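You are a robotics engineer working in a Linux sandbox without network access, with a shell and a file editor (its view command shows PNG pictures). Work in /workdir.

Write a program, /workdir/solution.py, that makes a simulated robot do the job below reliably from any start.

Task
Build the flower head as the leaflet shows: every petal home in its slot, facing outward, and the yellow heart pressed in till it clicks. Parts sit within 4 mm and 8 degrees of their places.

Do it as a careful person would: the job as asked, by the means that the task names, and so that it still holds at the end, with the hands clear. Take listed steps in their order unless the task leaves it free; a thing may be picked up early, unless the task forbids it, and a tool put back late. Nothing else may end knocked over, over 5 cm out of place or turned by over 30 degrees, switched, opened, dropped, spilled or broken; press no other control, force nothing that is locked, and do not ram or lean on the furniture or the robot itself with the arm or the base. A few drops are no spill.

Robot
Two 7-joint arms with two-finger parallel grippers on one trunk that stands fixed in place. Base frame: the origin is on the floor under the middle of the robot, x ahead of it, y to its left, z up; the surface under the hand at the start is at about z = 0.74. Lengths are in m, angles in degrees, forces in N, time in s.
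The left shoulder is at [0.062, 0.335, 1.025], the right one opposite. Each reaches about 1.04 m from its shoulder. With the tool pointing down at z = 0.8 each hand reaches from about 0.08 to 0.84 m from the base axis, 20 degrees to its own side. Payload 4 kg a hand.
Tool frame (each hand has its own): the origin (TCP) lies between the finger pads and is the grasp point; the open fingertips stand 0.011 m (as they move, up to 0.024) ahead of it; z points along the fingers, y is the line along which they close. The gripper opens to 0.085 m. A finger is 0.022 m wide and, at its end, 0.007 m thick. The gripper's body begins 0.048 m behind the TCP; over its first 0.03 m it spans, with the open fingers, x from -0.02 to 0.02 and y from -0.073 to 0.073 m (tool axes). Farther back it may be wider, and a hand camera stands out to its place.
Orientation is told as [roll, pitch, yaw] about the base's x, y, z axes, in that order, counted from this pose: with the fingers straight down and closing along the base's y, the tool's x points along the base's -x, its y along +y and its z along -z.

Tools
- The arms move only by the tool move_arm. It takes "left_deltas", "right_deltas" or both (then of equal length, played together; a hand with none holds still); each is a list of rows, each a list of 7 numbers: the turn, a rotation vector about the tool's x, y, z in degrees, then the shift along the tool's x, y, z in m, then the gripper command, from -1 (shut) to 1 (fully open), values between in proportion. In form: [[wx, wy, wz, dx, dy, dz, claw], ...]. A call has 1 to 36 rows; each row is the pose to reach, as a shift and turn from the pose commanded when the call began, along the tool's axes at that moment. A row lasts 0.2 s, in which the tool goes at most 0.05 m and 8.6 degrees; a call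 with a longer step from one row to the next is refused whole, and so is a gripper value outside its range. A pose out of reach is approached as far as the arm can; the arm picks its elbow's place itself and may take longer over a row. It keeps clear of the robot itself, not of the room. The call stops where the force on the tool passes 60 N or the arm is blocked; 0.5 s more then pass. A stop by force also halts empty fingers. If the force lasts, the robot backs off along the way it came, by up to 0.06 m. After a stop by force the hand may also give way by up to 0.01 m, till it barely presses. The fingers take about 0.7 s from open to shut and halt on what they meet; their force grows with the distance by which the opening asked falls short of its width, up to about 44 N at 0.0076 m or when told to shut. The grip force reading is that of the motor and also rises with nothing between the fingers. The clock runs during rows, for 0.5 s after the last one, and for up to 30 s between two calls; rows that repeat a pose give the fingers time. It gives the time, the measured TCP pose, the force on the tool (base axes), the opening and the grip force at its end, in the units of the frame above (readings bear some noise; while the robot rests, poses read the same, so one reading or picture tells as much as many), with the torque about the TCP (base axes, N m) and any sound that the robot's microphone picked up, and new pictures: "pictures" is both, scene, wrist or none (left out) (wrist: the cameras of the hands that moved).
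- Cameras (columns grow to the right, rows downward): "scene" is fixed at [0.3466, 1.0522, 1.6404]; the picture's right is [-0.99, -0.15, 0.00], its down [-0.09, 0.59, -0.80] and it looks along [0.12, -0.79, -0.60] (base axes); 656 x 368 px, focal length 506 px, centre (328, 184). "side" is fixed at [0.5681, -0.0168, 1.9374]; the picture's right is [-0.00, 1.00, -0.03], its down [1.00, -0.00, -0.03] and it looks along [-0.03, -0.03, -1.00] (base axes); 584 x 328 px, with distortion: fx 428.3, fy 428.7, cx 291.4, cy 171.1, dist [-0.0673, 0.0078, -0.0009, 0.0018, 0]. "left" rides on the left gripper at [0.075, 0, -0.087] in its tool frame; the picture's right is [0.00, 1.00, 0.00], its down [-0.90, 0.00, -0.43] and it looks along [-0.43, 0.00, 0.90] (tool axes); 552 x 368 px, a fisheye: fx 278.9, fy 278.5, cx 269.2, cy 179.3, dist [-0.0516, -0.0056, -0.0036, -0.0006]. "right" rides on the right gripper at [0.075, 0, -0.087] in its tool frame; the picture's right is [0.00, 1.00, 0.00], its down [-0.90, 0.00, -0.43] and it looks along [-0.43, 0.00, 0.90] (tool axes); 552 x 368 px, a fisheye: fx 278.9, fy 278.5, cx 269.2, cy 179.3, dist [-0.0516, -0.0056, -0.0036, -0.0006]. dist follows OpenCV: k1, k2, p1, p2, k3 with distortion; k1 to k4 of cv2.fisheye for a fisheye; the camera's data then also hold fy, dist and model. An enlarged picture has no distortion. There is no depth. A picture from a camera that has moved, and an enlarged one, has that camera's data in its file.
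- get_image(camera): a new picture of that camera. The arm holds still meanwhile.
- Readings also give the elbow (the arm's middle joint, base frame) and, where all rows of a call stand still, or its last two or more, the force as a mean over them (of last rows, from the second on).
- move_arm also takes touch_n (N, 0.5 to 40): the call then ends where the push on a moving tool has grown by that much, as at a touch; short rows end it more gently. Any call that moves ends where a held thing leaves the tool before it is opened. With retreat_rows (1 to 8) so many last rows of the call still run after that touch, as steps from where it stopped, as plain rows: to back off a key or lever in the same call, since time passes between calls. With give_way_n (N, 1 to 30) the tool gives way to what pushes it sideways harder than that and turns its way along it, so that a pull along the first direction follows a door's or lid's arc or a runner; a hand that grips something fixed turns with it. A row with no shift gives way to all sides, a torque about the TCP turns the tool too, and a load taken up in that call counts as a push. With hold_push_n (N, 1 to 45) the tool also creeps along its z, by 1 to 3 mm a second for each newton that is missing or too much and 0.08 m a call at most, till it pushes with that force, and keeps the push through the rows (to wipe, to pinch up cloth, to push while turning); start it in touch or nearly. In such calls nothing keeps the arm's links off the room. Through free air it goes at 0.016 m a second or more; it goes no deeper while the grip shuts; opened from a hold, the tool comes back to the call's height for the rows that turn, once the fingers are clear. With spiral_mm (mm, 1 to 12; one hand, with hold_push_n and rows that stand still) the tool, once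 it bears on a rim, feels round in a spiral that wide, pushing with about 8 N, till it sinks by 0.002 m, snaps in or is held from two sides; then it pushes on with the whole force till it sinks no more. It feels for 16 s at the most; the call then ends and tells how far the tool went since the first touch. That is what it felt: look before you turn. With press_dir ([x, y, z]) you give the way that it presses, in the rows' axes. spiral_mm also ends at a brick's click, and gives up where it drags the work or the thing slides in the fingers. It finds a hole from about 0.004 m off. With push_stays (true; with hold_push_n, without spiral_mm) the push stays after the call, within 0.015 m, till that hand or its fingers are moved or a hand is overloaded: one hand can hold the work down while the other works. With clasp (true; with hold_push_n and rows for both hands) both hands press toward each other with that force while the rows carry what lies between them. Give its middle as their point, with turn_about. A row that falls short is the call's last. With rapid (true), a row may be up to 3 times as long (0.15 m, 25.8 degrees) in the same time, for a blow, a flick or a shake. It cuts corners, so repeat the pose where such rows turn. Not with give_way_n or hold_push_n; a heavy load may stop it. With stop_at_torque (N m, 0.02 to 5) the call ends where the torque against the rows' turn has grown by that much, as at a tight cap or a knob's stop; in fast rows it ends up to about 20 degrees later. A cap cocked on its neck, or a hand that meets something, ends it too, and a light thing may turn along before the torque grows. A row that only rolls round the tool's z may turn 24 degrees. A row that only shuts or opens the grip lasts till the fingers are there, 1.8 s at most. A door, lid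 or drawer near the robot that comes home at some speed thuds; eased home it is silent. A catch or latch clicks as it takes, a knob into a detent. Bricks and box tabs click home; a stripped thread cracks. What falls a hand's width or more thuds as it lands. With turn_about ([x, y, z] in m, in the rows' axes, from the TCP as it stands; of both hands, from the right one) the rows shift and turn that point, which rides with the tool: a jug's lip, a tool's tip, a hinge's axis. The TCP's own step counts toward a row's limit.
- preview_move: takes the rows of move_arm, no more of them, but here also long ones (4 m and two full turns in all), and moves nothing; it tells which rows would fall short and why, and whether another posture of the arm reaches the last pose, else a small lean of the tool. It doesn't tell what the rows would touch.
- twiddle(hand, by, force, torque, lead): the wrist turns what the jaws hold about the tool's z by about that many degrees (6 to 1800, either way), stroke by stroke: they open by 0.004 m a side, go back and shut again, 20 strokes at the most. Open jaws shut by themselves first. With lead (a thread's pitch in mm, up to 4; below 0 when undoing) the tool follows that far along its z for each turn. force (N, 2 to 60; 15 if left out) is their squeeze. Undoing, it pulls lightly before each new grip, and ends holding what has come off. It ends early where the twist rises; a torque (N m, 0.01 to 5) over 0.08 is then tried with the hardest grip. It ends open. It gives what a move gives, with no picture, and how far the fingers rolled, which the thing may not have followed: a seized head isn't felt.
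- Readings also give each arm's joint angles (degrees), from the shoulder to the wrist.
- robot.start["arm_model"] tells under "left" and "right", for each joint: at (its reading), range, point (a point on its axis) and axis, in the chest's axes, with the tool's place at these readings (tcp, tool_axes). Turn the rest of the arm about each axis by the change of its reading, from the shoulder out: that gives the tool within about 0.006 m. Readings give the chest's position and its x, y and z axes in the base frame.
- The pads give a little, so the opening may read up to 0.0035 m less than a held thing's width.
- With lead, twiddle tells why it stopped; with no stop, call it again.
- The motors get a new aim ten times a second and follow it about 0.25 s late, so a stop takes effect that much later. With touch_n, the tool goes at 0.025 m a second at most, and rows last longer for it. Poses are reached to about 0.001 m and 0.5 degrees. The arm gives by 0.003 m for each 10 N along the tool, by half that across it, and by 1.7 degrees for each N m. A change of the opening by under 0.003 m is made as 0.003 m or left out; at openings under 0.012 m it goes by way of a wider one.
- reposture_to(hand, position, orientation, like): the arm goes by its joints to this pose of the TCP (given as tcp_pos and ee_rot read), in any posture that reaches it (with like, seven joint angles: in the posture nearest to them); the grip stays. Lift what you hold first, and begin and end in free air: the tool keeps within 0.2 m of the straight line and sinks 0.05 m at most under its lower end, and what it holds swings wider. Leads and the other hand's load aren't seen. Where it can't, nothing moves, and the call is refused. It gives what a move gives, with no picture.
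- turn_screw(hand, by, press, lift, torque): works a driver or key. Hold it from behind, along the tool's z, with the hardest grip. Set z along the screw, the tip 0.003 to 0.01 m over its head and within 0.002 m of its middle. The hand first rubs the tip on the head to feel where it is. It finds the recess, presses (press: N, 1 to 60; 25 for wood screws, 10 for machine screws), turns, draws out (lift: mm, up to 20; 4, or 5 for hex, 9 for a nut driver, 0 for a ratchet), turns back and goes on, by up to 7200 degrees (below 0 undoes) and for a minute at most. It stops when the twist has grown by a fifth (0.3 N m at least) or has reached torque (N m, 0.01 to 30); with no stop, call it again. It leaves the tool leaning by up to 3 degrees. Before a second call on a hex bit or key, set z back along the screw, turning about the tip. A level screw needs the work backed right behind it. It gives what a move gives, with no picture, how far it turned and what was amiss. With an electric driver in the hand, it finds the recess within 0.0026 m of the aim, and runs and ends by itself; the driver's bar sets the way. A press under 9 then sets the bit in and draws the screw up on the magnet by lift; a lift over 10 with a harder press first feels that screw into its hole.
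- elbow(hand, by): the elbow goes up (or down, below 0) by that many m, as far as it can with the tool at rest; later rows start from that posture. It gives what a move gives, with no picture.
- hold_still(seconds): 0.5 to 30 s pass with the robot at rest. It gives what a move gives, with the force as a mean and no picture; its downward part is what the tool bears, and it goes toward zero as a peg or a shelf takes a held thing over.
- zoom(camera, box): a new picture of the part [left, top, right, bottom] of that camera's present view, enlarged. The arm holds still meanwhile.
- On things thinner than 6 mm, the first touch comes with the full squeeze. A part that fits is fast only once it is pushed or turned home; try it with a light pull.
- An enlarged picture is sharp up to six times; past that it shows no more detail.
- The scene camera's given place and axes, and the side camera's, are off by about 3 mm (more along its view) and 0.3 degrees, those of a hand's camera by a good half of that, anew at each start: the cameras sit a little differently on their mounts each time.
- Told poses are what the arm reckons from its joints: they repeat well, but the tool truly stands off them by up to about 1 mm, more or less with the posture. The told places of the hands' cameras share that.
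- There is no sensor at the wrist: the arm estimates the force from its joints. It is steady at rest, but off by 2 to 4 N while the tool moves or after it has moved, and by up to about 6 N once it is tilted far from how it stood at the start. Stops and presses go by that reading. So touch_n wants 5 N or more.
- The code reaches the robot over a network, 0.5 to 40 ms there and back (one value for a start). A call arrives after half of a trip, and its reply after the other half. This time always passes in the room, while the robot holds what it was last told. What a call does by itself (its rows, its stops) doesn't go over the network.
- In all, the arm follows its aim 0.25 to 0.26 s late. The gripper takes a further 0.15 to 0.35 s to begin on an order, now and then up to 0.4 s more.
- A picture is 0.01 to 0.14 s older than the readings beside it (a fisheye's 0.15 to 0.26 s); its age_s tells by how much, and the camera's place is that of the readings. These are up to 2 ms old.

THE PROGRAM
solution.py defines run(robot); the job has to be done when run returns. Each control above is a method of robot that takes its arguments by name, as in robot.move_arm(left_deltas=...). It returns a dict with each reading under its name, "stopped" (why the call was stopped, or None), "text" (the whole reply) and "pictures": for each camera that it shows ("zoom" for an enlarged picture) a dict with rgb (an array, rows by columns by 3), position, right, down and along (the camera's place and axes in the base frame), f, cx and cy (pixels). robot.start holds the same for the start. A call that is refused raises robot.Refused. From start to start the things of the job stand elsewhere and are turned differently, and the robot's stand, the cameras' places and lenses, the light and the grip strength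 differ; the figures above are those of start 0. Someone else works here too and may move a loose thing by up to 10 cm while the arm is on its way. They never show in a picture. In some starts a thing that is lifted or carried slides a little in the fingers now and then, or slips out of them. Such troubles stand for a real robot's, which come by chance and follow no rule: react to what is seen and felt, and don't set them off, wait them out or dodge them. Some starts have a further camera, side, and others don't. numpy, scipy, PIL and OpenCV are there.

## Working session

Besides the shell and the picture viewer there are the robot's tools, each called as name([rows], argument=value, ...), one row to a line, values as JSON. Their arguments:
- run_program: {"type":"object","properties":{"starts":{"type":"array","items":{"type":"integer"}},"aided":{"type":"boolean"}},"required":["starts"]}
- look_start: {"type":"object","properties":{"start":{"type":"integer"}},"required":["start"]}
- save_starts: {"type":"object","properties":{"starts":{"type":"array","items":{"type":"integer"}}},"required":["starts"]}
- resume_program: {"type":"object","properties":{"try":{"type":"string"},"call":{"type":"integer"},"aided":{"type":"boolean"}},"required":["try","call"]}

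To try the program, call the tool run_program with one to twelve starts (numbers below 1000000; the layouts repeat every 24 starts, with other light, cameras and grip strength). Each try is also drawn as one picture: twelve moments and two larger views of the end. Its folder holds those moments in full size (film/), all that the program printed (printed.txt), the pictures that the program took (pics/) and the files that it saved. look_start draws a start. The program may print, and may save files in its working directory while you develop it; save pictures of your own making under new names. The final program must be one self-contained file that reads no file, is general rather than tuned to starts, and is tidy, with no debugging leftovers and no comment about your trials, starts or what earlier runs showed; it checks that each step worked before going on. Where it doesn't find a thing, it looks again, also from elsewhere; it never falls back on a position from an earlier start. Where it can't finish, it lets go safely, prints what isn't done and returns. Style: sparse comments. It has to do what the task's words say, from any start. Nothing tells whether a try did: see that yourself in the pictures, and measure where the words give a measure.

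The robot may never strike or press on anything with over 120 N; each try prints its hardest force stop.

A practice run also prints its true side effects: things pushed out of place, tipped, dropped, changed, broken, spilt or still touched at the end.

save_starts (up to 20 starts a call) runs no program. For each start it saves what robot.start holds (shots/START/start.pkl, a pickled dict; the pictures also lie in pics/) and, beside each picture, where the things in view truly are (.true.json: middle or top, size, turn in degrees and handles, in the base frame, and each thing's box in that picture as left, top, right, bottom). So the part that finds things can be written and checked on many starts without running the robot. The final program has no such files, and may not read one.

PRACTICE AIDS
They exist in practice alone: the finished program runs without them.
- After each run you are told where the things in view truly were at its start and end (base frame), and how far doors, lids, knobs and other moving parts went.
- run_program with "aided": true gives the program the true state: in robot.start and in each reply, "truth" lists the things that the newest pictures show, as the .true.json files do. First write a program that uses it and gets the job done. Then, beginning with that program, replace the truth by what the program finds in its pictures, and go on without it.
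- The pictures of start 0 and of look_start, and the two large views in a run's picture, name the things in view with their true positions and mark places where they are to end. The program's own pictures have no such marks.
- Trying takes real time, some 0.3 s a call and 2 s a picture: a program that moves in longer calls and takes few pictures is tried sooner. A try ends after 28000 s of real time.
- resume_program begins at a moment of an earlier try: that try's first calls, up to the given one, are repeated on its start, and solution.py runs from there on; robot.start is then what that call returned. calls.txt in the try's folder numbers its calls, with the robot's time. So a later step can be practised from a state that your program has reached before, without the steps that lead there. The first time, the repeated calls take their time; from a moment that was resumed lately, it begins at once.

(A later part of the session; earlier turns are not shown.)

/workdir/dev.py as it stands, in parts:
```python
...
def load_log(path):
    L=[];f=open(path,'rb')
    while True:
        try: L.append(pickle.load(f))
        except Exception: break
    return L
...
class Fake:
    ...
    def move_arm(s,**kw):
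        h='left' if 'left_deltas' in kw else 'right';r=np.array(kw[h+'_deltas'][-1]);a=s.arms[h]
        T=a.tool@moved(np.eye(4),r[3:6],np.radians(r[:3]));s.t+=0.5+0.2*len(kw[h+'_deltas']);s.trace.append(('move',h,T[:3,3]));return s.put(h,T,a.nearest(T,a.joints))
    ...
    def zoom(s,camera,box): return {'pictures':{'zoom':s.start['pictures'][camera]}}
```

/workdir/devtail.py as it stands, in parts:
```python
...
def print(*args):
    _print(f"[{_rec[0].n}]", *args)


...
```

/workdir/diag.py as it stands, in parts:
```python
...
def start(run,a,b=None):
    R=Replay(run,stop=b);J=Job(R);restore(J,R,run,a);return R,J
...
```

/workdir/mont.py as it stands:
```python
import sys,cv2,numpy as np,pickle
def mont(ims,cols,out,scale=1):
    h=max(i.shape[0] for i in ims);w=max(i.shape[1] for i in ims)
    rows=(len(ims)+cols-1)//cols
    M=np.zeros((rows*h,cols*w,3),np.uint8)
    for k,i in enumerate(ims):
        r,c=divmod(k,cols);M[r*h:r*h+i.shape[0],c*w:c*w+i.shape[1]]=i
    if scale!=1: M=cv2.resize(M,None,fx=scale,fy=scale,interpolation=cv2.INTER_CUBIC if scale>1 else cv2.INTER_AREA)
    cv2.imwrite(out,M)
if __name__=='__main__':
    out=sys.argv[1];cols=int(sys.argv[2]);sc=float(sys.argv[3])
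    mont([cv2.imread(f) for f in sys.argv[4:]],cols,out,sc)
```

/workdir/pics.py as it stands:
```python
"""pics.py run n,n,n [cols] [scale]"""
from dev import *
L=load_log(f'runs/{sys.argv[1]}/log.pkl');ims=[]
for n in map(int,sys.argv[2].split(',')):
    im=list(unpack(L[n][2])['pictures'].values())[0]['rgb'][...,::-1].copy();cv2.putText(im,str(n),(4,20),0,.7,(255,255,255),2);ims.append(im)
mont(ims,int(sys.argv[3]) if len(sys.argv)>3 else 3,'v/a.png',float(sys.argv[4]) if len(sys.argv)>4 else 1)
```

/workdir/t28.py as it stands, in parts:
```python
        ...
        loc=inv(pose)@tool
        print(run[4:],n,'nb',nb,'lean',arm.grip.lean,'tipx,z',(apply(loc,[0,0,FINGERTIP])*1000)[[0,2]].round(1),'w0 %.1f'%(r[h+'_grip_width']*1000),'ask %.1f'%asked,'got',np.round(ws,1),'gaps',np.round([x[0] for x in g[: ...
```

```bash
cd /workdir; cat src/b_vision.py
```

```text
# ---------------------------------------------------------------- pictures

class View:
    """A picture with its camera, its colour maps and the robot's own parts that it shows."""

    def __init__(self, picture, mount, grippers=(), links=()):
        self.picture, self.mount = picture, mount
        self.grippers, self.links = grippers, links
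        self.size = picture["rgb"].shape[:2]
        self.focal = np.array([picture["f"], picture.get("fy", picture["f"])])
        self.centre = np.array([picture["cx"], picture["cy"]]) - 0.5
        self.fisheye = picture.get("model") == "fisheye"
        self.told = shift(*picture["position"])
        u, _, vt = np.linalg.svd(np.c_[picture["right"], picture["down"], picture["along"]])
        self.told[:3, :3] = u @ vt
        self.drawn = {}

    @property
    def camera(self):
        return self.told @ self.mount

    @property
    def eye(self):
        return self.camera[:3, 3]

    def project(self, points):
        camera = self.camera
        local = (points - camera[:3, 3]) @ camera[:3, :3]
        flat, depth = local[..., :2], local[..., 2:]
        if not self.fisheye:
            return np.clip(flat / np.maximum(depth, 1e-4) * self.focal + self.centre, -9e3, 9e3)
        radius = np.maximum(norm(flat, axis=-1, keepdims=True), 1e-9)
        angle = np.arctan2(radius, depth)
        bend = np.polyval([*self.picture["dist"][::-1], 1], np.minimum(angle, 1.2) ** 2)
        return flat * (angle * bend / radius) * self.focal + self.centre

    def scale(self, point):
        """Pixels to the metre at that point."""
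        return self.focal[0] / norm(point - self.eye)

    def sees(self, point):
        return bool(sample(self.clear, self.project(point)))

    @cached_property
    def colours(self):
        red, green, blue = cv2.split(self.picture["rgb"].astype(np.float32))
        return {"petal": (red + blue) / 2 - green, "pale": (green + blue) / 2,
                "green": green - (red + blue) / 2, "yellow": 0.55 * green - blue}

    @cached_property
    def masks(self):
        smooth = cv2.GaussianBlur(self.picture["rgb"].astype(np.float32), (0, 0), 0.7)
        red, green, blue = cv2.split(smooth + 8)
        warm, cool = np.log(red / green), np.log(blue / green)
        masks = {"petal": (warm + 0.8 * cool > 0.22) & (warm > 0.15) & (red > 60),
                 "green": (warm < -0.3) & (cool < -0.15) & (green > 40),
                 "yellow": (cool + 1.5 * np.abs(warm) < -0.38) & (np.abs(warm) < 0.3)
                 | (cool < -1.5) & (np.abs(warm - 0.2) < 0.65),
                 "wood": (np.abs(warm - 0.22) < 0.17) & (np.abs(cool + 0.42) < 0.27) & (red > 90),
                 "grey": (np.abs(warm) < 0.16) & (np.abs(cool) < 0.2) & (green > 75)}
        return {name: mask.astype(np.uint8) for name, mask in masks.items()}

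    @cached_property
    def clear(self):
        """Where the picture shows the room and not the robot or the lens's border."""
        return self.beside(self.grippers)

    def beside(self, grippers):
        hidden = np.zeros(self.size, np.uint8)
        camera = self.camera
        for tool, opening in grippers:
            for box in apply(tool, box_points(opening, 3)):
                box = box[(box - camera[:3, 3]) @ camera[:3, 2] > 12 * MM]
                if len(box) > 2:
                    fill(hidden, self.project(box))
        for point in self.links:
            if (point - camera[:3, 3]) @ camera[:3, 2] > 0.03:
                fill(hidden, self.project(point + circle(0.05, 0, 8) @ camera[:3, :3].T))
        if self.fisheye:
            pixels = grid(*map(np.arange, self.size))[..., ::-1]
            hidden[norm((pixels - self.centre) / self.focal, axis=2) > 0.96] = 1
        return 1 - cv2.dilate(hidden, np.ones((7, 7)), borderValue=1)

    def blocked(self, points):
        """Whether a gripper stands between the camera and each of the points."""
        hit = np.zeros(len(points), bool)
        for tool, opening in self.grippers:
            centres, halves, axes = gripper_boxes(opening)
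            start, end = ((apply(inv(tool), at) - centres[:, None]) @ axes
                          for at in (points, [self.eye]))
            walls = np.multiply.outer((-1, 1), halves[:, None] + 2 * MM)
            near, far = np.sort((walls - start) / (end - start + 1e-12), 0)
            hit |= (near.max(2).clip(0) < far.min(2).clip(max=0.85)).any(0)
        return hit

    def draw(self, thing, colour=None):
        """The mask of the thing, or of its cells of one colour."""
        key = thing.kind, thing.sunk, colour, thing.pose.tobytes(), self.mount.tobytes()
        if key not in self.drawn:
            if len(self.drawn) > 45:
                self.drawn.clear()
            cells = [cell for shade, cell in thing.shape.cells if colour in (None, shade)
                     and not (thing.sunk and cell[:, 2].max() <= 0)]
            pixels = self.project(apply(thing.pose, np.concatenate(cells)))
            mask, first = np.zeros(self.size, np.uint8), 0
            if (pixels.max(0) > 0).all() and (pixels.min(0) < self.size[::-1]).all():
                for cell in cells:
                    fill(mask, pixels[first:first + len(cell)])
                    first += len(cell)
            self.drawn[key] = mask
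        return self.drawn[key]

    def cover(self, things):
        mask = np.zeros(self.size, np.uint8)
        for thing in things:
            mask |= self.draw(thing)
        return mask


def fill(mask, pixels):
    cv2.fillConvexPoly(mask, cv2.convexHull((pixels * 16).astype(np.int32)), 1, shift=4)


def sample(image, pixels):
    column, row = np.moveaxis(np.rint(pixels).astype(int), -1, 0)
    inside = (row >= 0) & (row < image.shape[0]) & (column >= 0) & (column < image.shape[1])
    return image[row * inside, column * inside] * inside


def grow(mask, pixels):
    return cv2.dilate(mask, np.ones((2 * int(pixels) + 1,) * 2, np.uint8))


def find_edges(image, pixels, normals, reach):
    """How far along each normal the image falls most steeply; nan where it doesn't."""
    steps = np.arange(-reach - 3, reach + 3.01, 0.5)
    lines = (pixels[:, None] + steps[:, None] * normals[:, None]).astype(np.float32)
    values = cv2.remap(image, lines, None, cv2.INTER_LINEAR, borderMode=cv2.BORDER_REPLICATE)
    slope = -2 * gaussian_filter1d(values, 2, axis=1, order=1)
    before, here, after = slope[:, 5:-7], slope[:, 6:-6], slope[:, 7:-5]
    steps = steps[6:-6]
    merit = here * (here >= before) * (here > after) * np.exp(-0.7 * (steps / (reach + 1)) ** 2)
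    best = np.arange(len(pixels)), merit.argmax(1)
    bend = np.minimum(before[best] - 2 * here[best] + after[best], -1e-6)
    offset = steps[best[1]] + np.clip(0.25 * (before[best] - after[best]) / bend, -0.5, 0.5)
    return np.where((merit[best] > 0) & (here[best] > 3), offset, np.nan)


class Sight:
    """What one view can tell about one thing among others."""

    def __init__(self, view, thing, others):
        self.view = view
        self.scale = view.scale(thing.middle)
        low = BOARD_Z + 0.06
        darker = [o for o in others if HUB < o.kind < thing.kind < HEART]
        front = [o for o in others if o.kind >= thing.kind or (thing.held and o in darker)
                 or (thing.middle[2] < low and (thing.kind == HEART or o.middle[2] > low))]
        clear = view.beside(()) if thing.held else view.clear
        self.free = clear & (1 - grow(view.cover(front), 1 + self.scale * MM))
        self.behind = view.cover([o for o in darker if o not in front])

    def edges(self, thing, reach):
        """Outline points, their pixel gain for a shift, and the offset of the edge seen there."""
        view, shape, axes = self.view, thing.shape, thing.pose[:3, :3]
        a, b, face, other_face, inward = shape.edges.transpose(1, 0, 2)
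        toward = apply(inv(thing.pose), view.eye) - a
        outline = (toward * face).sum(1) * (toward * other_face).sum(1) <= 0
        if thing.sunk:
            outline &= np.minimum(a[:, 2], b[:, 2]) >= 0
        counts = np.clip(norm(b - a, axis=1) / max(3 / self.scale, 1.5 * MM), 1, 12).astype(int)
        counts *= outline
        which = np.repeat(np.arange(len(a)), counts)
        share = (np.arange(len(which)) - (np.cumsum(counts) - counts)[which] + 0.5) / counts[which]
        points = apply(thing.pose, a[which] + share[:, None] * (b - a)[which])
        pixels = view.project(points)
        gains = (view.project(points[:, None] + 1e-5 * np.eye(3)) - pixels[:, None]) / 1e-5
        along = unit(np.einsum("ni,nij->nj", (b - a)[which] @ axes.T, gains))
        normals = along[:, ::-1] * [1, -1]
        gains = np.einsum("nij,nj->ni", gains, normals)
        sign = -np.sign((gains * (inward[which] @ axes.T)).sum(1))[:, None]
        normals, gains = normals * sign, gains * sign
        outside = pixels + normals * (2 + 0.4 * MM * self.scale)
        keep = sample(self.free, outside) & sample(self.free, pixels - 2 * normals) > 0
        if thing.kind != HUB:
            keep &= sample(view.draw(thing), outside) == 0
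        if thing.held:
            keep &= ~view.blocked(points)
        colours = np.where(sample(self.behind, outside), "pale", shape.edge_colours[which])
        offsets = np.full(len(points), np.nan)
        for colour in set(colours[keep]):
            chosen = keep & (colours == colour)
            offsets[chosen] = find_edges(view.colours[colour], pixels[chosen], normals[chosen],
                                         int(np.clip(reach * self.scale, 2, 45)))
        return points[keep], gains[keep], offsets[keep]


@dataclass
class Match:
    support: float  # share of the outline that lies on an edge in the pictures
    count: float


def fit(thing, views, others, leeway, reaches, axes=np.eye(3), slop=0.7, mount=None, riders=()):
    """Moves the thing till its outline lies on the edges in the views.

    leeway: how far it may be off along and about the axes (mm, degrees). reaches: the search
    width of each round (mm). slop: how far each camera may be off (mm). A mount that is given
    is corrected too. The outlines of riders, which sit loosely on the thing, count less."""
    if not views:
        return Match(0.0, 0)
    sights = [(n, member, Sight(view, member, [o for o in others if o is not member]))
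              for (n, view), member in product(enumerate(views), (thing, *riders))]
    sigma = np.r_[np.multiply(leeway[:3], MM), np.radians(leeway[3:]), [2 * MM] * 3, [0.003] * 3,
                  np.repeat(np.broadcast_to(slop, len(views)), 3) * MM]
    whiten = np.diag(1 / sigma)
    whiten[:6, :6] = whiten[:6, :6] @ np.kron(np.eye(2), axes.T)
    prior, start, drift = whiten.T @ whiten, thing.pose, np.zeros(len(sigma))
    for reach in np.multiply(reaches, MM):
        rows, offsets, blurs, trusts = [], [], [], []
        for n, member, sight in sights:
            own, rides = slice(12 + 3 * n, 15 + 3 * n), member is not thing
            pose = moved(thing.pose, drift[own])
            seen = replace(member, pose=pose @ inv(start) @ member.pose if rides else pose)
            points, gains, offset = sight.edges(seen, reach + rides * MM)
            row = np.zeros((len(points), len(sigma)))
            row[:, :6] = np.c_[gains, np.cross(points - pose[:3, 3], gains)]
            row[:, own] = gains
            if mount is not None:
                frame, rays = sight.view.camera[:3, :3], points - sight.view.eye
                row[:, 6:12] = -np.c_[gains @ frame, np.cross(rays, gains) @ frame]
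            rows.append(row)
            offsets.append(offset)
            blurs.append(np.full(len(points), 0.45 + (0.25 + 0.5 * rides) * MM * sight.scale))
            trusts.append(np.full(len(points), 0.2 if rides else 1.0))
        rows, offsets, blurs, trusts = map(np.concatenate, (rows, offsets, blurs, trusts))
        count, found = trusts.sum(), ~np.isnan(offsets)
        rows, offsets = rows[found] / blurs[found, None], offsets[found] / blurs[found]
        drift[:6] = difference(start, thing.pose)
        if mount is not None:
            drift[6:12] = difference(np.eye(4), mount)
        step = np.zeros(len(sigma))
        for slack in (4, 2, 1, 1):
            misses = offsets - rows @ step
            weights = 0.5 * trusts[found] / (1 + (misses / max(1, slack * reach / (5 * MM))) ** 2)
            normal = rows.T @ (rows * weights[:, None]) + prior
            step = np.linalg.solve(normal, rows.T @ (weights * offsets) - prior @ drift)
        drift += step
        thing.pose = moved(thing.pose, step[:3], step[3:6])
        if mount is not None:
            mount[:] = mount @ moved(np.eye(4), step[6:9], step[9:12])
    hits = trusts[found] @ (np.abs(offsets - rows @ step) < 1.3)
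    return Match(hits / max(count, 12), count)


def filled(thing, views, others):
    """The share of the thing's visible area that has its colour."""
    right = total = 0.0
    for view in views:
        free = Sight(view, thing, others).free
        weight = 1 / view.scale(thing.middle) ** 2
        for colour in {shade for shade, _ in thing.shape.cells}:
            area = cv2.erode(view.draw(thing, colour), np.ones((3, 3))) & free
            shown = view.masks[colour] if thing.kind < HEART else (
                view.masks["green"] | view.masks["yellow"])
            right += weight * cv2.countNonZero(area & shown)
            total += weight * cv2.countNonZero(area)
    return right / max(total, 1e-4)
```

```bash
cd /workdir; python3 pics.py 026_start35 621,622,624,633,638 3 1; python3 t28.py 026_start24 026_start30 026_start33 026_start35 026_start49 026_start50 026_start52 026_start56
```

```text
start24 508 nb 0 lean 0 tipx,z [-8.4  5.8] w0 12.8 ask 17.0 got [16.8] gaps [ 4.3  4.1 10.9  9.  20.7 17.2] F [-0.8, 0.9, -1.3] 
start24 536 nb 0 lean 0 tipx,z [-8.2  5.2] w0 12.8 ask 17.0 got [16.8] gaps [ 3.9  3.9  8.9 10.9 18.9 16.4] F [0.6, 2.3, -1.8] 
start24 564 nb 2 lean 20 tipx,z [-6.6  7.9] w0 12.8 ask 17.0 got [16.] gaps [1.3 2.4 2.  1.6 9.5 9.6] F [-0.6, 0.6, 0.4] 
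start24 622 nb 1 lean 0 tipx,z [-7.7  2.6] w0 12.8 ask 17.0 got [16.8] gaps [ 1.3  1.3  1.8  6.5 12.1 13.7] F [-2.1, 3.9, 1.1] 
start24 678 nb 2 lean 0 tipx,z [-8.9  5.4] w0 12.8 ask 17.0 got [16.] gaps [0.8 3.4 3.4 3.5 5.6 9. ] F [0.4, 2.2, 1.3] 
start30 500 nb 0 lean 10 tipx,z [-6.1  5.8] w0 12.9 ask 17.0 got [16.8] gaps [ 2.5  2.9 11.7 12.4 23.  23.3] F [0.3, -0.2, -1.5] 
start30 524 nb 0 lean 0 tipx,z [-6.7  5.9] w0 12.9 ask 17.0 got [16.8] gaps [ 4.4  4.4 10.1  9.5 20.2 17.6] F [-0.7, 0.1, -0.9] 
start30 548 nb 1 lean 0 tipx,z [-8.3  6.2] w0 12.9 ask 17.0 got [16.4] gaps [ 4.6  3.9  9.6  3.7 15.6  9.4] F [-0.9, 2.0, -0.4] 
start30 587 nb 2 lean 20 tipx,z [-5.9  8. ] w0 12.9 ask 17.0 got [16.] gaps [ 2.3 -1.3  1.7  1.6 12.   8.7] F [2.3, -0.2, 1.6] 
start30 647 nb 2 lean 10 tipx,z [-7.1  5.2] w0 13.3 ask 17.0 got [16.] gaps [1.9 1.5 1.5 1.3 8.1 7.4] F [-0.8, 0.7, 4.0] 
start33 586 nb 0 lean 10 tipx,z [-7.4  7. ] w0 13.3 ask 17.0 got [16.8] gaps [ 3.1  3.3 11.6 11.1 22.2 23.2] F [1.6, 0.1, 1.2] 
start33 617 nb 0 lean 0 tipx,z [-8.2  6.1] w0 12.9 ask 17.0 got [16.8] gaps [ 4.6  4.6  9.6 10.9 19.5 16.5] F [0.2, 0.1, 1.5] 
start33 642 nb 1 lean 10 tipx,z [-5.7  6.1] w0 12.9 ask 17.0 got [16.4] gaps [ 2.2  2.4 11.7  1.9 13.2  9.7] F [0.1, -2.4, 4.4] 
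start33 670 nb 2 lean 10 tipx,z [-6.6  5.2] w0 13.3 ask 17.0 got [15.7] gaps [2.1 0.1 1.2 1.6 8.7 6.2] F [1.2, -4.2, 2.4] 
start33 697 nb 2 lean 10 tipx,z [-6.3  5.5] w0 13.3 ask 17.0 got [13.3 13.3 13.3] gaps [2.6 1.4 2.2 1.8 8.4 7.1] F [1.7, 1.0, 4.5] ***
start35 488 nb 0 lean 10 tipx,z [-5.7  5.1] w0 12.7 ask 17.0 got [16.8] gaps [ 2.4  2.  12.  11.3 24.  22. ] F [0.4, 1.7, 0.8] 
start35 515 nb 0 lean 0 tipx,z [-8.8  5. ] w0 13.2 ask 17.0 got [16.8] gaps [ 3.5  3.7 10.2  8.9 21.1 15.4] F [0.1, 0.7, 1.5] 
start35 544 nb 1 lean 0 tipx,z [-7.3  3. ] w0 12.7 ask 17.0 got [16.4] gaps [ 2.1  1.9  1.2 11.   9.1 15.9] F [3.1, -0.5, -1.9] 
start35 572 nb 2 lean 0 tipx,z [-7.3  6.4] w0 13.2 ask 17.0 got [16.4] gaps [2.3 2.1 5.1 5.1 7.5 8. ] F [1.3, 3.0, 0.8] 
start35 627 nb 2 lean 10 tipx,z [-6.7  5.2] w0 12.7 ask 17.0 got [12.7 12.7 12.7] gaps [-0.1  2.4  1.7  1.6  6.  10. ] F [-3.8, -0.2, 3.0] ***
start49 548 nb 0 lean 10 tipx,z [-5.7  8. ] w0 12.9 ask 17.0 got [16.8] gaps [ 3.9  3.4 14.  13.9 23.9 23.7] F [0.1, -0.7, 0.6] 
start49 576 nb 0 lean 10 tipx,z [-5.9  8.1] w0 13.2 ask 17.0 got [16.8] gaps [ 4.1  4.3 11.7 12.2 18.7 14.7] F [1.6, -1.8, 1.8] 
start49 604 nb 2 lean 10 tipx,z [-5.7  5.2] w0 12.9 ask 17.0 got [15.9] gaps [ 1.8 -1.1  1.4  1.3 10.3  6.2] F [0.7, 1.8, 0.4] 
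start49 631 nb 1 lean 20 tipx,z [-6.7  8.3] w0 13.2 ask 17.0 got [16.8] gaps [ 2.7  2.8 13.2  2.8  8.2 12.1] F [0.0, 2.0, 2.1] 
start49 687 nb 2 lean 0 tipx,z [-7.3  5.9] w0 12.9 ask 17.0 got [15.9] gaps [ 4.5 -0.7  3.5  3.8  9.9  5.2] F [3.7, -4.2, 2.9] 
start50 501 nb 0 lean 0 tipx,z [-10.4   9.9] w0 12.9 ask 17.0 got [16.8] gaps [ 6.7  7.3 14.2 14.3 22.4 23.6] F [0.6, 0.4, 1.1] 
start50 529 nb 0 lean 10 tipx,z [-11.1  10.2] w0 12.9 ask 17.0 got [16.8] gaps [ 6.1  6.3 14.7 14.6 11.9 21.2] F [0.0, -1.4, -0.4] 
start50 607 nb 1 lean 0 tipx,z [-6.6  5.4] w0 12.9 ask 17.0 got [16.5] gaps [ 2.6  3.7  3.1  8.8  7.7 16.9] F [4.1, -0.9, 1.3] 
start50 703 nb 2 lean 10 tipx,z [-10.9   9.3] w0 12.9 ask 17.0 got [15.9] gaps [3.5 1.  4.8 5.3 9.8 9.1] F [0.7, -1.1, 0.3] 
start50 799 nb 2 lean 10 tipx,z [-5.   6.7] w0 12.9 ask 17.0 got [15.9] gaps [0.9 2.9 2.5 2.2 7.  9.2] F [2.7, -0.9, -0.1] 
start52 506 nb 0 lean 0 tipx,z [-7.1  6.1] w0 13.3 ask 17.0 got [16.8] gaps [ 4.6  4.6  9.8  9.9 19.7 17.5] F [2.7, 0.4, 2.4] 
start52 585 nb 0 lean 10 tipx,z [-5.6  7.8] w0 13.3 ask 17.0 got [16.8] gaps [ 3.8  3.9 11.6 12.1 13.2 18.8] F [-0.6, 0.5, 1.3] 
start52 642 nb 1 lean 10 tipx,z [-6.   6.1] w0 13.3 ask 17.0 got [17.2] gaps [ 2.9  2.9  2.4 11.7 10.2 13.2] F [2.3, -0.1, 1.2] 
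start52 704 nb 2 lean 10 tipx,z [-7.   5.3] w0 12.8 ask 17.0 got [16.] gaps [2.5 1.6 1.3 1.4 8.  7.6] F [1.3, -2.2, 1.5] 
start52 765 nb 2 lean 10 tipx,z [-6.9  6.1] w0 12.8 ask 17.0 got [16.] gaps [2.6 1.4 1.9 2.1 8.4 7.6] F [-0.8, -1.7, 2.7] 
start56 532 nb 0 lean 0 tipx,z [-6.4  6.2] w0 12.9 ask 17.0 got [16.8] gaps [ 4.2  4.4 10.3  9.6 19.6 17.7] F [-2.4, -0.8, 1.1] 
start56 560 nb 0 lean 0 tipx,z [-7.6 10.3] w0 12.9 ask 17.0 got [16.8] gaps [ 4.8  5.1 13.9 13.7 17.  21.2] F [-1.4, 0.5, 0.9] 
start56 588 nb 2 lean 0 tipx,z [-6.8 11.7] w0 13.3 ask 17.0 got [16.4] gaps [2.5 2.3 7.  8.  7.8 8.4] F [-1.5, 1.1, 1.1] 
start56 618 nb 1 lean 20 tipx,z [-6.2  8.4] w0 12.9 ask 17.0 got [16.4] gaps [ 3.3  3.1  3.  11.4 11.8  8.7] F [-0.8, 0.5, 0.4] 
start56 724 nb 2 lean 10 tipx,z [-7.1  6. ] w0 13.3 ask 17.0 got [12.9 12.9 12.9] gaps [ 2.1 -0.9  1.6  1.4  9.7  6.6] F [-0.3, 1.8, 2.0] ***
start56 904 nb 2 lean 0 tipx,z [-8.1  7.9] w0 13.3 ask 17.0 got [16.4] gaps [3.2 1.3 5.9 5.6 8.1 6.8] F [-3.8, -3.2, 0.0] 
```

View /workdir/v/a.png

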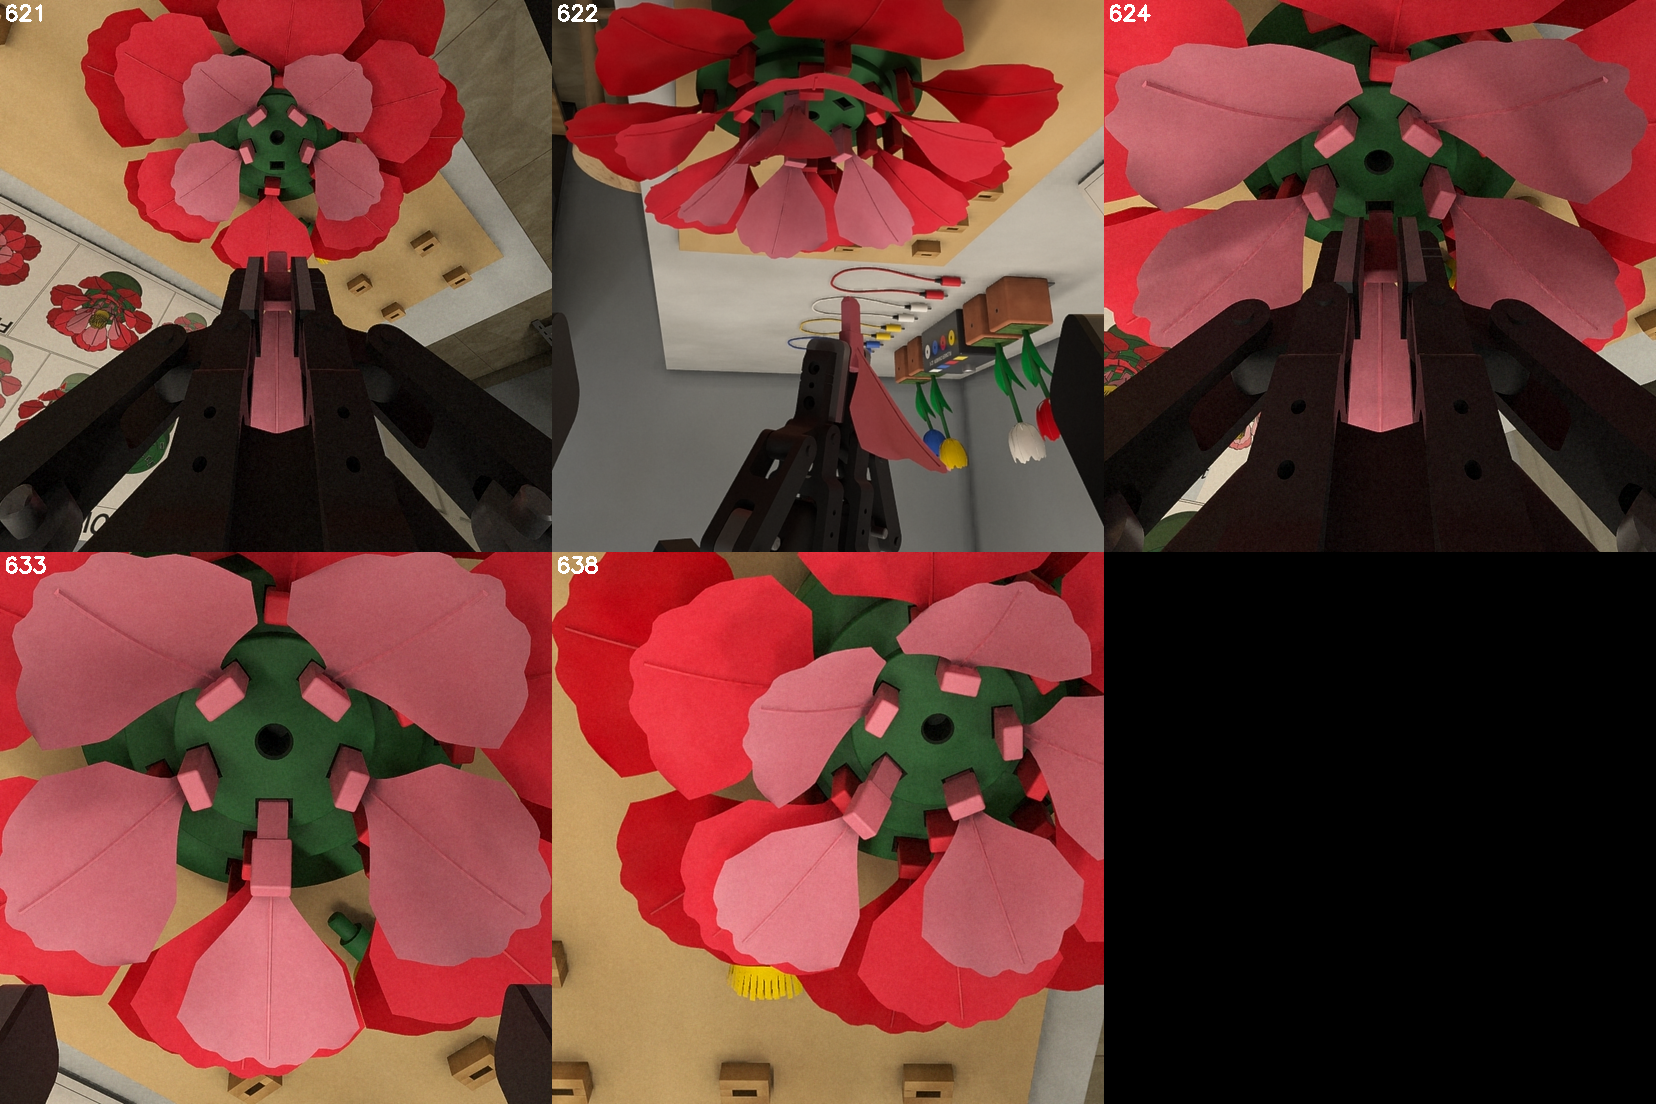

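```bash
cd /workdir; cat > t29.py <<'EOF'
from dev import *
for run,n in (('026_start35',627),('026_start56',724),('026_start33',697),('026_start33',670),('026_start35',572),('026_start35',488)):
    L=load_log(f'runs/{run}/log.pkl')
    for m in range(n-1,n+6):
        name,kw,r=L[m]
        if name!='move_arm': continue
        h='left' if 'left_deltas' in kw else 'right'
        print(run,m,r['time_s'],'g%.0f'%((kw[h+'_deltas'][-1][6]+1)*42.5),r[h+'_grip_width'],r[h+'_gripper_force'],r[h+'_tcp_pos'],r[h+'_ft_force'],r[h+'_torque'])
    print()
EOF
python3 t29.py; sed -i 's/for x in g\[:6\]/for x in g[:10]/' t28.py; python3 t28.py 026_start24 026_start30 026_start33 026_start35 026_start49 026_start50 026_start52 026_start56 023_start25 023_start26 023_start27 023_start28 023_start29 023_start31| grep 'nb 2' | cut -c1-190
```

```text
026_start35 626 1352.8 g0 0.0127 28.2 [0.4263, 0.0665, 0.8714] [-3.0, -0.3, 3.1] [-0.04, 0.06, 0.03]
026_start35 627 1355.0 g0 0.0127 28.6 [0.4262, 0.0666, 0.8659] [-3.9, -0.3, 2.7] [0.25, -0.08, 0.09]
026_start35 628 1360.5 g17 0.0127 0.0 [0.4262, 0.0665, 0.866] [-3.8, -0.2, 3.0] [0.28, -0.05, 0.1]
026_start35 629 1361.2 g17 0.0127 0.0 [0.4262, 0.0664, 0.866] [-3.8, -0.2, 2.8] [0.28, -0.06, 0.11]
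026_start35 630 1362.0 g17 0.0127 0.0 [0.4262, 0.0664, 0.866] [-3.7, -0.1, 3.1] [0.26, -0.02, 0.11]
026_start35 631 1364.1 g17 0.0168 0.0 [0.4229, 0.0631, 0.9554] [-0.9, -0.4, 0.5] [0.12, -0.08, -0.13]
026_start35 632 1365.8 g85 0.0853 0.0 [0.4229, 0.0633, 0.9556] [-0.9, -0.4, 0.7] [0.13, -0.08, -0.13]

026_start56 723 1539.8 g0 0.0133 38.6 [0.5168, 0.0055, 0.8716] [-2.5, 3.0, 0.6] [0.21, -0.04, -0.09]
026_start56 724 1542.2 g0 0.0133 38.6 [0.5168, 0.0057, 0.865] [-0.2, 2.6, 1.1] [-0.12, 0.03, 0.05]
026_start56 725 1547.8 g17 0.0129 0.1 [0.5168, 0.0056, 0.8652] [-0.3, 1.8, 2.0] [-0.16, -0.08, 0.13]
026_start56 726 1548.5 g17 0.0129 0.1 [0.5168, 0.0056, 0.8652] [-0.5, 1.8, 2.3] [-0.17, -0.11, 0.12]
026_start56 727 1549.2 g17 0.0129 0.0 [0.5168, 0.0056, 0.8652] [-0.4, 1.8, 2.1] [-0.17, -0.09, 0.13]
026_start56 728 1551.3 g17 0.0164 0.2 [0.5194, 0.0004, 0.9546] [0.2, 1.6, -2.2] [-0.12, 0.1, -0.09]
026_start56 729 1553.0 g85 0.0851 0.0 [0.5193, 0.0008, 0.9547] [-0.2, 1.2, -2.5] [-0.06, 0.06, -0.09]

026_start33 696 1406.6 g0 0.0133 26.1 [0.4443, 0.1389, 0.8721] [-0.1, 2.8, 3.2] [0.25, 0.06, 0.26]
026_start33 697 1409.1 g0 0.0133 26.0 [0.4443, 0.1391, 0.8659] [1.4, 1.6, 3.6] [0.1, 0.27, 0.24]
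026_start33 698 1410.6 g17 0.0133 0.1 [0.4444, 0.1391, 0.8661] [1.7, 1.0, 4.5] [0.13, 0.27, 0.27]
026_start33 699 1411.3 g17 0.0133 0.0 [0.4444, 0.1391, 0.8661] [1.8, 0.9, 4.7] [0.14, 0.27, 0.26]
026_start33 700 1412.0 g17 0.0133 0.0 [0.4444, 0.1391, 0.8661] [1.8, 1.0, 4.8] [0.13, 0.25, 0.28]
026_start33 701 1414.0 g17 0.0168 0.0 [0.4469, 0.1434, 0.9548] [1.3, -1.4, 0.3] [0.25, 0.17, 0.02]
026_start33 702 1415.7 g85 0.0851 0.1 [0.4463, 0.1435, 0.9554] [0.3, -0.5, 0.7] [0.01, 0.01, 0.07]

026_start33 669 1348.5 g0 0.0133 25.5 [0.4672, 0.1577, 0.8726] [-1.2, -2.5, 4.5] [-0.11, -0.15, 0.33]
026_start33 670 1351.0 g0 0.0133 25.7 [0.4671, 0.1572, 0.8652] [2.7, -4.9, 2.4] [0.29, 0.27, 0.21]
026_start33 671 1353.0 g17 0.0157 0.1 [0.4668, 0.1573, 0.8655] [1.2, -4.2, 2.4] [0.3, -0.05, 0.16]
026_start33 672 1354.9 g17 0.0185 0.1 [0.4611, 0.1567, 0.9536] [0.2, -0.1, -1.8] [0.03, 0.04, 0.17]
026_start33 673 1356.5 g85 0.0847 0.0 [0.4616, 0.1568, 0.954] [1.9, -1.6, -0.9] [0.2, 0.36, 0.28]
026_start33 675 1359.2 g85 0.0847 0.1 [0.4612, 0.1565, 1.0598] [0.0, -0.8, -1.8] [0.09, -0.11, 0.11]

026_start35 571 1213.9 g0 0.0132 28.8 [0.4143, 0.0451, 0.8728] [0.3, 2.7, 1.8] [0.16, 0.02, 0.03]
026_start35 572 1216.1 g0 0.0132 28.4 [0.4145, 0.0454, 0.8681] [0.3, 1.0, 1.1] [-0.03, 0.02, -0.06]
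026_start35 573 1217.2 g17 0.0164 0.0 [0.4143, 0.0453, 0.8684] [1.3, 3.0, 0.8] [-0.08, 0.12, -0.07]
026_start35 574 1219.2 g17 0.0168 0.0 [0.4144, 0.0446, 0.9581] [-0.6, 0.2, 0.3] [0.05, -0.08, -0.12]
026_start35 575 1220.7 g85 0.0853 0.0 [0.4143, 0.0445, 0.9582] [-0.6, 0.3, 0.3] [0.05, -0.09, -0.12]
026_start35 577 1232.5 g85 0.0853 0.0 [0.4144, 0.0444, 0.9994] [-0.2, -0.6, -0.5] [0.11, -0.04, -0.16]

026_start35 487 1040.5 g0 0.0127 28.6 [0.4046, 0.059, 0.8709] [0.6, 0.7, 0.7] [0.03, 0.1, 0.11]
026_start35 488 1042.7 g0 0.0127 28.6 [0.4047, 0.0596, 0.8659] [-0.2, 1.2, 1.7] [-0.14, 0.06, 0.09]
026_start35 489 1044.1 g17 0.0168 0.2 [0.4048, 0.0596, 0.8659] [0.4, 1.7, 0.8] [-0.13, 0.05, 0.08]
026_start35 490 1046.2 g17 0.0168 0.0 [0.4098, 0.0598, 0.9562] [-0.2, 1.2, -0.8] [-0.07, 0.04, -0.01]
026_start35 491 1048.0 g85 0.0853 0.1 [0.4098, 0.0601, 0.9553] [0.4, 1.3, -0.1] [-0.11, 0.09, -0.02]
026_start35 493 1055.0 g85 0.0853 0.1 [0.4095, 0.0599, 1.0011] [-1.0, 0.6, -0.8] [0.02, -0.09, -0.19]

start24 564 nb 2 lean 20 tipx,z [-6.6  7.9] w0 12.8 ask 17.0 got [16.] gaps [1.3 2.4 2.  1.6 9.5 9.6 4.2 4.6 5.2 5.5] F [-0.6, 0.6, 0.4] 
start24 678 nb 2 lean 0 tipx,z [-8.9  5.4] w0 12.8 ask 17.0 got [16.] gaps [0.8 3.4 3.4 3.5 5.6 9.  3.1 3.2 3.2 3.6] F [0.4, 2.2, 1.3] 
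start30 587 nb 2 lean 20 tipx,z [-5.9  8. ] w0 12.9 ask 17.0 got [16.] gaps [ 2.3 -1.3  1.7  1.6 12.   8.7  5.6  2.2  7.3  3.4] F [2.3, -0.2, 1.6] 
start30 647 nb 2 lean 10 tipx,z [-7.1  5.2] w0 13.3 ask 17.0 got [16.] gaps [1.9 1.5 1.5 1.3 8.1 7.4 5.4 4.6 6.1 5.6] F [-0.8, 0.7, 4.0] 
start33 670 nb 2 lean 10 tipx,z [-6.6  5.2] w0 13.3 ask 17.0 got [15.7] gaps [2.1 0.1 1.2 1.6 8.7 6.2 4.2 3.2 4.  3.1] F [1.2, -4.2, 2.4] 
start33 697 nb 2 lean 10 tipx,z [-6.3  5.5] w0 13.3 ask 17.0 got [13.3 13.3 13.3] gaps [2.6 1.4 2.2 1.8 8.4 7.1 5.8 4.6 6.4 5. ] F [1.7, 1.0, 4.5] ***
start35 572 nb 2 lean 0 tipx,z [-7.3  6.4] w0 13.2 ask 17.0 got [16.4] gaps [2.3 2.1 5.1 5.1 7.5 8.  4.5 4.3 4.6 4.4] F [1.3, 3.0, 0.8] 
start35 627 nb 2 lean 10 tipx,z [-6.7  5.2] w0 12.7 ask 17.0 got [12.7 12.7 12.7] gaps [-0.1  2.4  1.7  1.6  6.  10.   4.5  5.6  4.3  5.3] F [-3.8, -0.2, 3.0] ***
start49 604 nb 2 lean 10 tipx,z [-5.7  5.2] w0 12.9 ask 17.0 got [15.9] gaps [ 1.8 -1.1  1.4  1.3 10.3  6.2  6.   3.8  5.5  3.9] F [0.7, 1.8, 0.4] 
start49 687 nb 2 lean 0 tipx,z [-7.3  5.9] w0 12.9 ask 17.0 got [15.9] gaps [ 4.5 -0.7  3.5  3.8  9.9  5.2  2.7  0.8  2.5  1.3] F [3.7, -4.2, 2.9] 
start50 703 nb 2 lean 10 tipx,z [-10.9   9.3] w0 12.9 ask 17.0 got [15.9] gaps [3.5 1.  4.8 5.3 9.8 9.1 6.1 5.4 8.4 7.8] F [0.7, -1.1, 0.3] 
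start50 799 nb 2 lean 10 tipx,z [-5.   6.7] w0 12.9 ask 17.0 got [15.9] gaps [0.9 2.9 2.5 2.2 7.  9.2 4.7 5.  5.3 5.3] F [2.7, -0.9, -0.1] 
start52 704 nb 2 lean 10 tipx,z [-7.   5.3] w0 12.8 ask 17.0 got [16.] gaps [2.5 1.6 1.3 1.4 8.  7.6 4.1 3.7 4.2 4. ] F [1.3, -2.2, 1.5] 
start52 765 nb 2 lean 10 tipx,z [-6.9  6.1] w0 12.8 ask 17.0 got [16.] gaps [2.6 1.4 1.9 2.1 8.4 7.6 5.3 5.1 6.1 5.7] F [-0.8, -1.7, 2.7] 
start56 588 nb 2 lean 0 tipx,z [-6.8 11.7] w0 13.3 ask 17.0 got [16.4] gaps [2.5 2.3 7.  8.  7.8 8.4 2.9 3.8 3.5 3.5] F [-1.5, 1.1, 1.1] 
start56 724 nb 2 lean 10 tipx,z [-7.1  6. ] w0 13.3 ask 17.0 got [12.9 12.9 12.9] gaps [ 2.1 -0.9  1.6  1.4  9.7  6.6  6.2  3.8  6.2  3.7] F [-0.3, 1.8, 2.0] ***
start56 904 nb 2 lean 0 tipx,z [-8.1  7.9] w0 13.3 ask 17.0 got [16.4] gaps [3.2 1.3 5.9 5.6 8.1 6.8 4.9 3.8 5.4 4.4] F [-3.8, -3.2, 0.0] 
start25 606 nb 2 lean 10 tipx,z [-6.2  5.9] w0 12.8 ask 17.0 got [16.] gaps [ 2.4 -1.9  2.1  1.5 11.2  5.   5.7  2.7  5.5  2.9] F [0.1, -1.8, 2.1] 
start25 689 nb 2 lean 0 tipx,z [-7.1  6.2] w0 13.1 ask 17.0 got [16.] gaps [2.3 1.9 3.7 4.2 7.1 7.9 1.7 2.9 1.8 2.2] F [-1.5, 0.3, -0.3] 
start26 593 nb 2 lean 20 tipx,z [-5.6  8.8] w0 12.7 ask 17.0 got [16.4] gaps [ 3.2 -1.7  2.4  2.4 12.1 10.2  5.7  3.2  7.6  4.3] F [1.7, -1.1, 3.2] 
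start26 649 nb 2 lean 10 tipx,z [-5.3  6.4] w0 12.7 ask 17.0 got [16.1] gaps [2.4 1.7 2.1 2.1 8.3 7.6 5.2 5.2 5.9 5.9] F [-1.9, 0.8, 0.3] 
start27 572 nb 2 lean 10 tipx,z [-6.1  6.4] w0 13.3 ask 17.0 got [13.9] gaps [3.4 0.8 2.9 3.  9.  7.3 5.  4.6 4.6 4. ] F [1.1, -0.5, 3.5] ***
start27 628 nb 2 lean 0 tipx,z [-8.3  6. ] w0 12.8 ask 17.0 got [16.] gaps [3.3 0.9 3.9 3.9 8.4 6.6 4.2 3.1 4.5 3.6] F [-0.3, -0.4, 3.1] 
start28 649 nb 2 lean 10 tipx,z [-7.1  7.5] w0 12.7 ask 17.0 got [16.] gaps [1.8 2.5 3.2 3.3 8.5 9.4 6.  6.1 6.3 6. ] F [0.7, 3.2, 2.0] 
start28 702 nb 2 lean 0 tipx,z [-8.   5.1] w0 12.7 ask 17.0 got [13.2] gaps [1.3 2.9 3.3 3.1 6.  8.3 3.  2.1 2.4 2.4] F [0.9, 0.4, 1.6] ***
start29 568 nb 2 lean 10 tipx,z [-5.6  5.2] w0 13.1 ask 17.0 got [15.7] gaps [1.5 1.5 0.6 0.2 8.8 8.9 4.8 4.1 6.2 4.5] F [-2.3, -1.1, 3.5] 
start29 596 nb 2 lean 10 tipx,z [-4.9  6. ] w0 13.1 ask 17.0 got [13.1] gaps [ 3.  -0.9  2.1  2.3 10.   6.2  5.2  3.9  5.   3.5] F [0.6, 0.4, 3.4] ***
start31 606 nb 2 lean 0 tipx,z [-6.4  5.5] w0 12.7 ask 17.0 got [12.7] gaps [2.8 1.4 3.3 3.4 7.6 7.2 2.1 2.3 2.4 1.7] F [-1.7, -2.7, 1.7] ***
start31 702 nb 2 lean 0 tipx,z [-7.8  6. ] w0 13.2 ask 17.0 got [15.6] gaps [0.9 3.4 4.  3.5 6.5 8.2 3.  2.8 3.  3. ] F [-0.5, -0.7, -0.7] 
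```

```bash
cd /workdir; python3 -c "
from dev import *
for run,n in (('026_start35',627),('026_start56',724),('026_start33',697)):
    L=load_log(f'runs/{run}/log.pkl');print(run,n-sum(isinstance(l[2],str) for l in L[:n+1]))"
sed -n '595,612p' runs/026_start35/calls.txt | cut -c1-150
cat > solution.py <<'EOF'
import numpy as np, cv2
def run(robot):
    h = "right" if robot.start["right_grip_width"] < 0.03 else "left"
    def go(g, d=(0, 0, 0)):
        r = robot.move_arm(**{h + "_deltas": [[0, 0, 0, *d, g / 42.5 - 1]]})
        print(g, d, r["time_s"], r[h + "_grip_width"], r[h + "_gripper_force"], r[h + "_tcp_pos"], r[h + "_ft_force"], r[h + "_torque"])
    for g in (17, 20, 24, 30):
        go(g)
        r = robot.zoom(camera=h, box=[190, 60, 350, 220])
    go(17)
    go(17, (0, 0, -0.03))
    go(17, (0, 0, -0.04))
    go(85)
    r = robot.zoom(camera=h, box=[190, 60, 350, 220])
EOF
```

```text
026_start35 626
026_start56 721
026_start33 695
595 1278.2 s move_arm
596 1279.2 s move_arm
597 1284.0 s reposture_to
598 1284.9 s move_arm
599 1285.0 s zoom
600 1288.2 s reposture_to
601 1289.1 s move_arm
602 1289.2 s zoom
603 1299.9 s reposture_to
604 1300.9 s move_arm
605 1300.9 s zoom
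606 1317.5 s reposture_to
607 1318.7 s move_arm
608 1320.0 s move_arm
609 1320.0 s zoom
610 1321.8 s move_arm
611 1322.8 s move_arm
612 1325.1 s move_arm
```

resume_program(try="026_start35", call=626)

```text
start 35: the program ran to its end; ended at 1370 s after 13 calls; force stops 0; side effects: none; picture: runs/027_start35/film.png
truly, at the start (base frame, m): flower hub middle [0.418, 0.061, 0.792], turned -82.0 degrees; large flower petal middle [0.387, 0.448, 0.748], turned -19.0 degrees; large flower petal middle [0.51, 0.381, 0.774], turned -90.0 degrees; large flower petal middle [0.623, 0.381, 0.774], turned -90.0 degrees; large flower petal middle [0.397, 0.287, 0.774], turned -90.0 degrees; large flower petal middle [0.51, 0.287, 0.774], turned -90.0 degrees; large flower petal middle [0.623, 0.287, 0.774], turned -90.0 degrees; large flower petal middle [0.623, 0.193, 0.774], turned -90.0 degrees; medium flower petal middle [0.535, -0.21, 0.783], turned -90.0 degrees; medium flower petal middle [0.535, -0.299, 0.783], turned -90.0 degrees; medium flower petal middle [0.535, -0.388, 0.783], turned -90.0 degrees; medium flower petal middle [0.635, -0.21, 0.783], turned -90.0 degrees; medium flower petal middle [0.635, -0.299, 0.783], turned -90.0 degrees; medium flower petal middle [0.635, -0.388, 0.783], turned -90.0 degrees; small flower petal middle [0.371, -0.07, 0.751], turned 75.0 degrees; small flower petal middle [0.481, -0.242, 0.755], turned -48.0 degrees
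truly, at the end (base frame, m): flower hub middle [0.416, 0.057, 0.792], turned -82.0 degrees; large flower petal middle [0.424, 0.154, 0.833], turned 85.0 degrees; large flower petal middle [0.45, -0.034, 0.833], turned -69.0 degrees; large flower petal middle [0.508, 0.027, 0.833], turned -18.0 degrees; large flower petal middle [0.497, 0.11, 0.833], turned 33.0 degrees; large flower petal middle [0.366, -0.026, 0.833], turned -121.0 degrees; large flower petal middle [0.32, 0.044, 0.833], turned -172.0 degrees; large flower petal middle [0.346, 0.124, 0.833], turned 136.0 degrees; medium flower petal middle [0.484, 0.029, 0.849], turned -22.0 degrees; medium flower petal middle [0.474, 0.102, 0.849], turned 38.0 degrees; medium flower petal middle [0.426, -0.016, 0.849], turned -82.0 degrees; medium flower petal middle [0.358, 0.012, 0.849], turned -142.0 degrees; medium flower petal middle [0.348, 0.084, 0.849], turned 158.0 degrees; medium flower petal middle [0.406, 0.13, 0.849], turned 98.0 degrees; small flower petal middle [0.396, 0.099, 0.861], turned 116.0 degrees; small flower petal middle [0.459, 0.096, 0.86], turned 41.0 degrees
17 (0, 0, 0) 1360.4 0.0127 0.0 [0.4263, 0.0665, 0.8661] [-4.4, -0.8, 3.3] [0.22, -0.21, -0.04]
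20 (0, 0, 0) 1361.6 0.0188 0.0 [0.4264, 0.0664, 0.8665] [-3.9, -1.3, 2.9] [0.26, -0.18, -0.05]
24 (0, 0, 0) 1362.8 0.0239 0.0 [0.4264, 0.0666, 0.8665] [-4.5, -0.9, 4.4] [0.2, -0.16, -0.05]
30 (0, 0, 0) 1364.2 0.03 0.1 [0.4261, 0.0665, 0.8666] [-2.3, -0.8, 0.4] [0.22, -0.33, -0.01]
17 (0, 0, 0) 1366.2 0.0127 0.2 [0.4259, 0.0665, 0.867] [-1.3, -0.1, 3.2] [0.08, -0.13, -0.12]
17 (0, 0, -0.03) 1367.1 0.0127 0.9 [0.4238, 0.0629, 0.8954] [-0.9, -0.4, 1.0] [0.05, 0.0, 0.04]
17 (0, 0, -0.04) 1367.9 0.0127 0.6 [0.4186, 0.058, 0.935] [-1.0, 0.4, 0.8] [-0.02, -0.04, 0.0]
85 (0, 0, 0) 1369.6 0.0853 0.0 [0.418, 0.0592, 0.9345] [0.1, 0.5, 0.6] [0.06, 0.06, 0.0]
```

```bash
cd /workdir; ls runs/027_start35/pics; python3 - <<'EOF'
import cv2,glob,numpy as np
f=sorted(glob.glob('runs/027_start35/pics/*zoom*.png'))
ims=[cv2.imread(x) for x in f[-5:]];ims.append(ims[0]*0)
cv2.imwrite('v/a.png',np.vstack([np.hstack(ims[:3]),np.hstack(ims[3:])]))
EOF
```

```text
684_zoom.json
684_zoom.png
686_zoom.json
686_zoom.png
688_zoom.json
688_zoom.png
690_zoom.json
690_zoom.png
695_zoom.json
695_zoom.png
```

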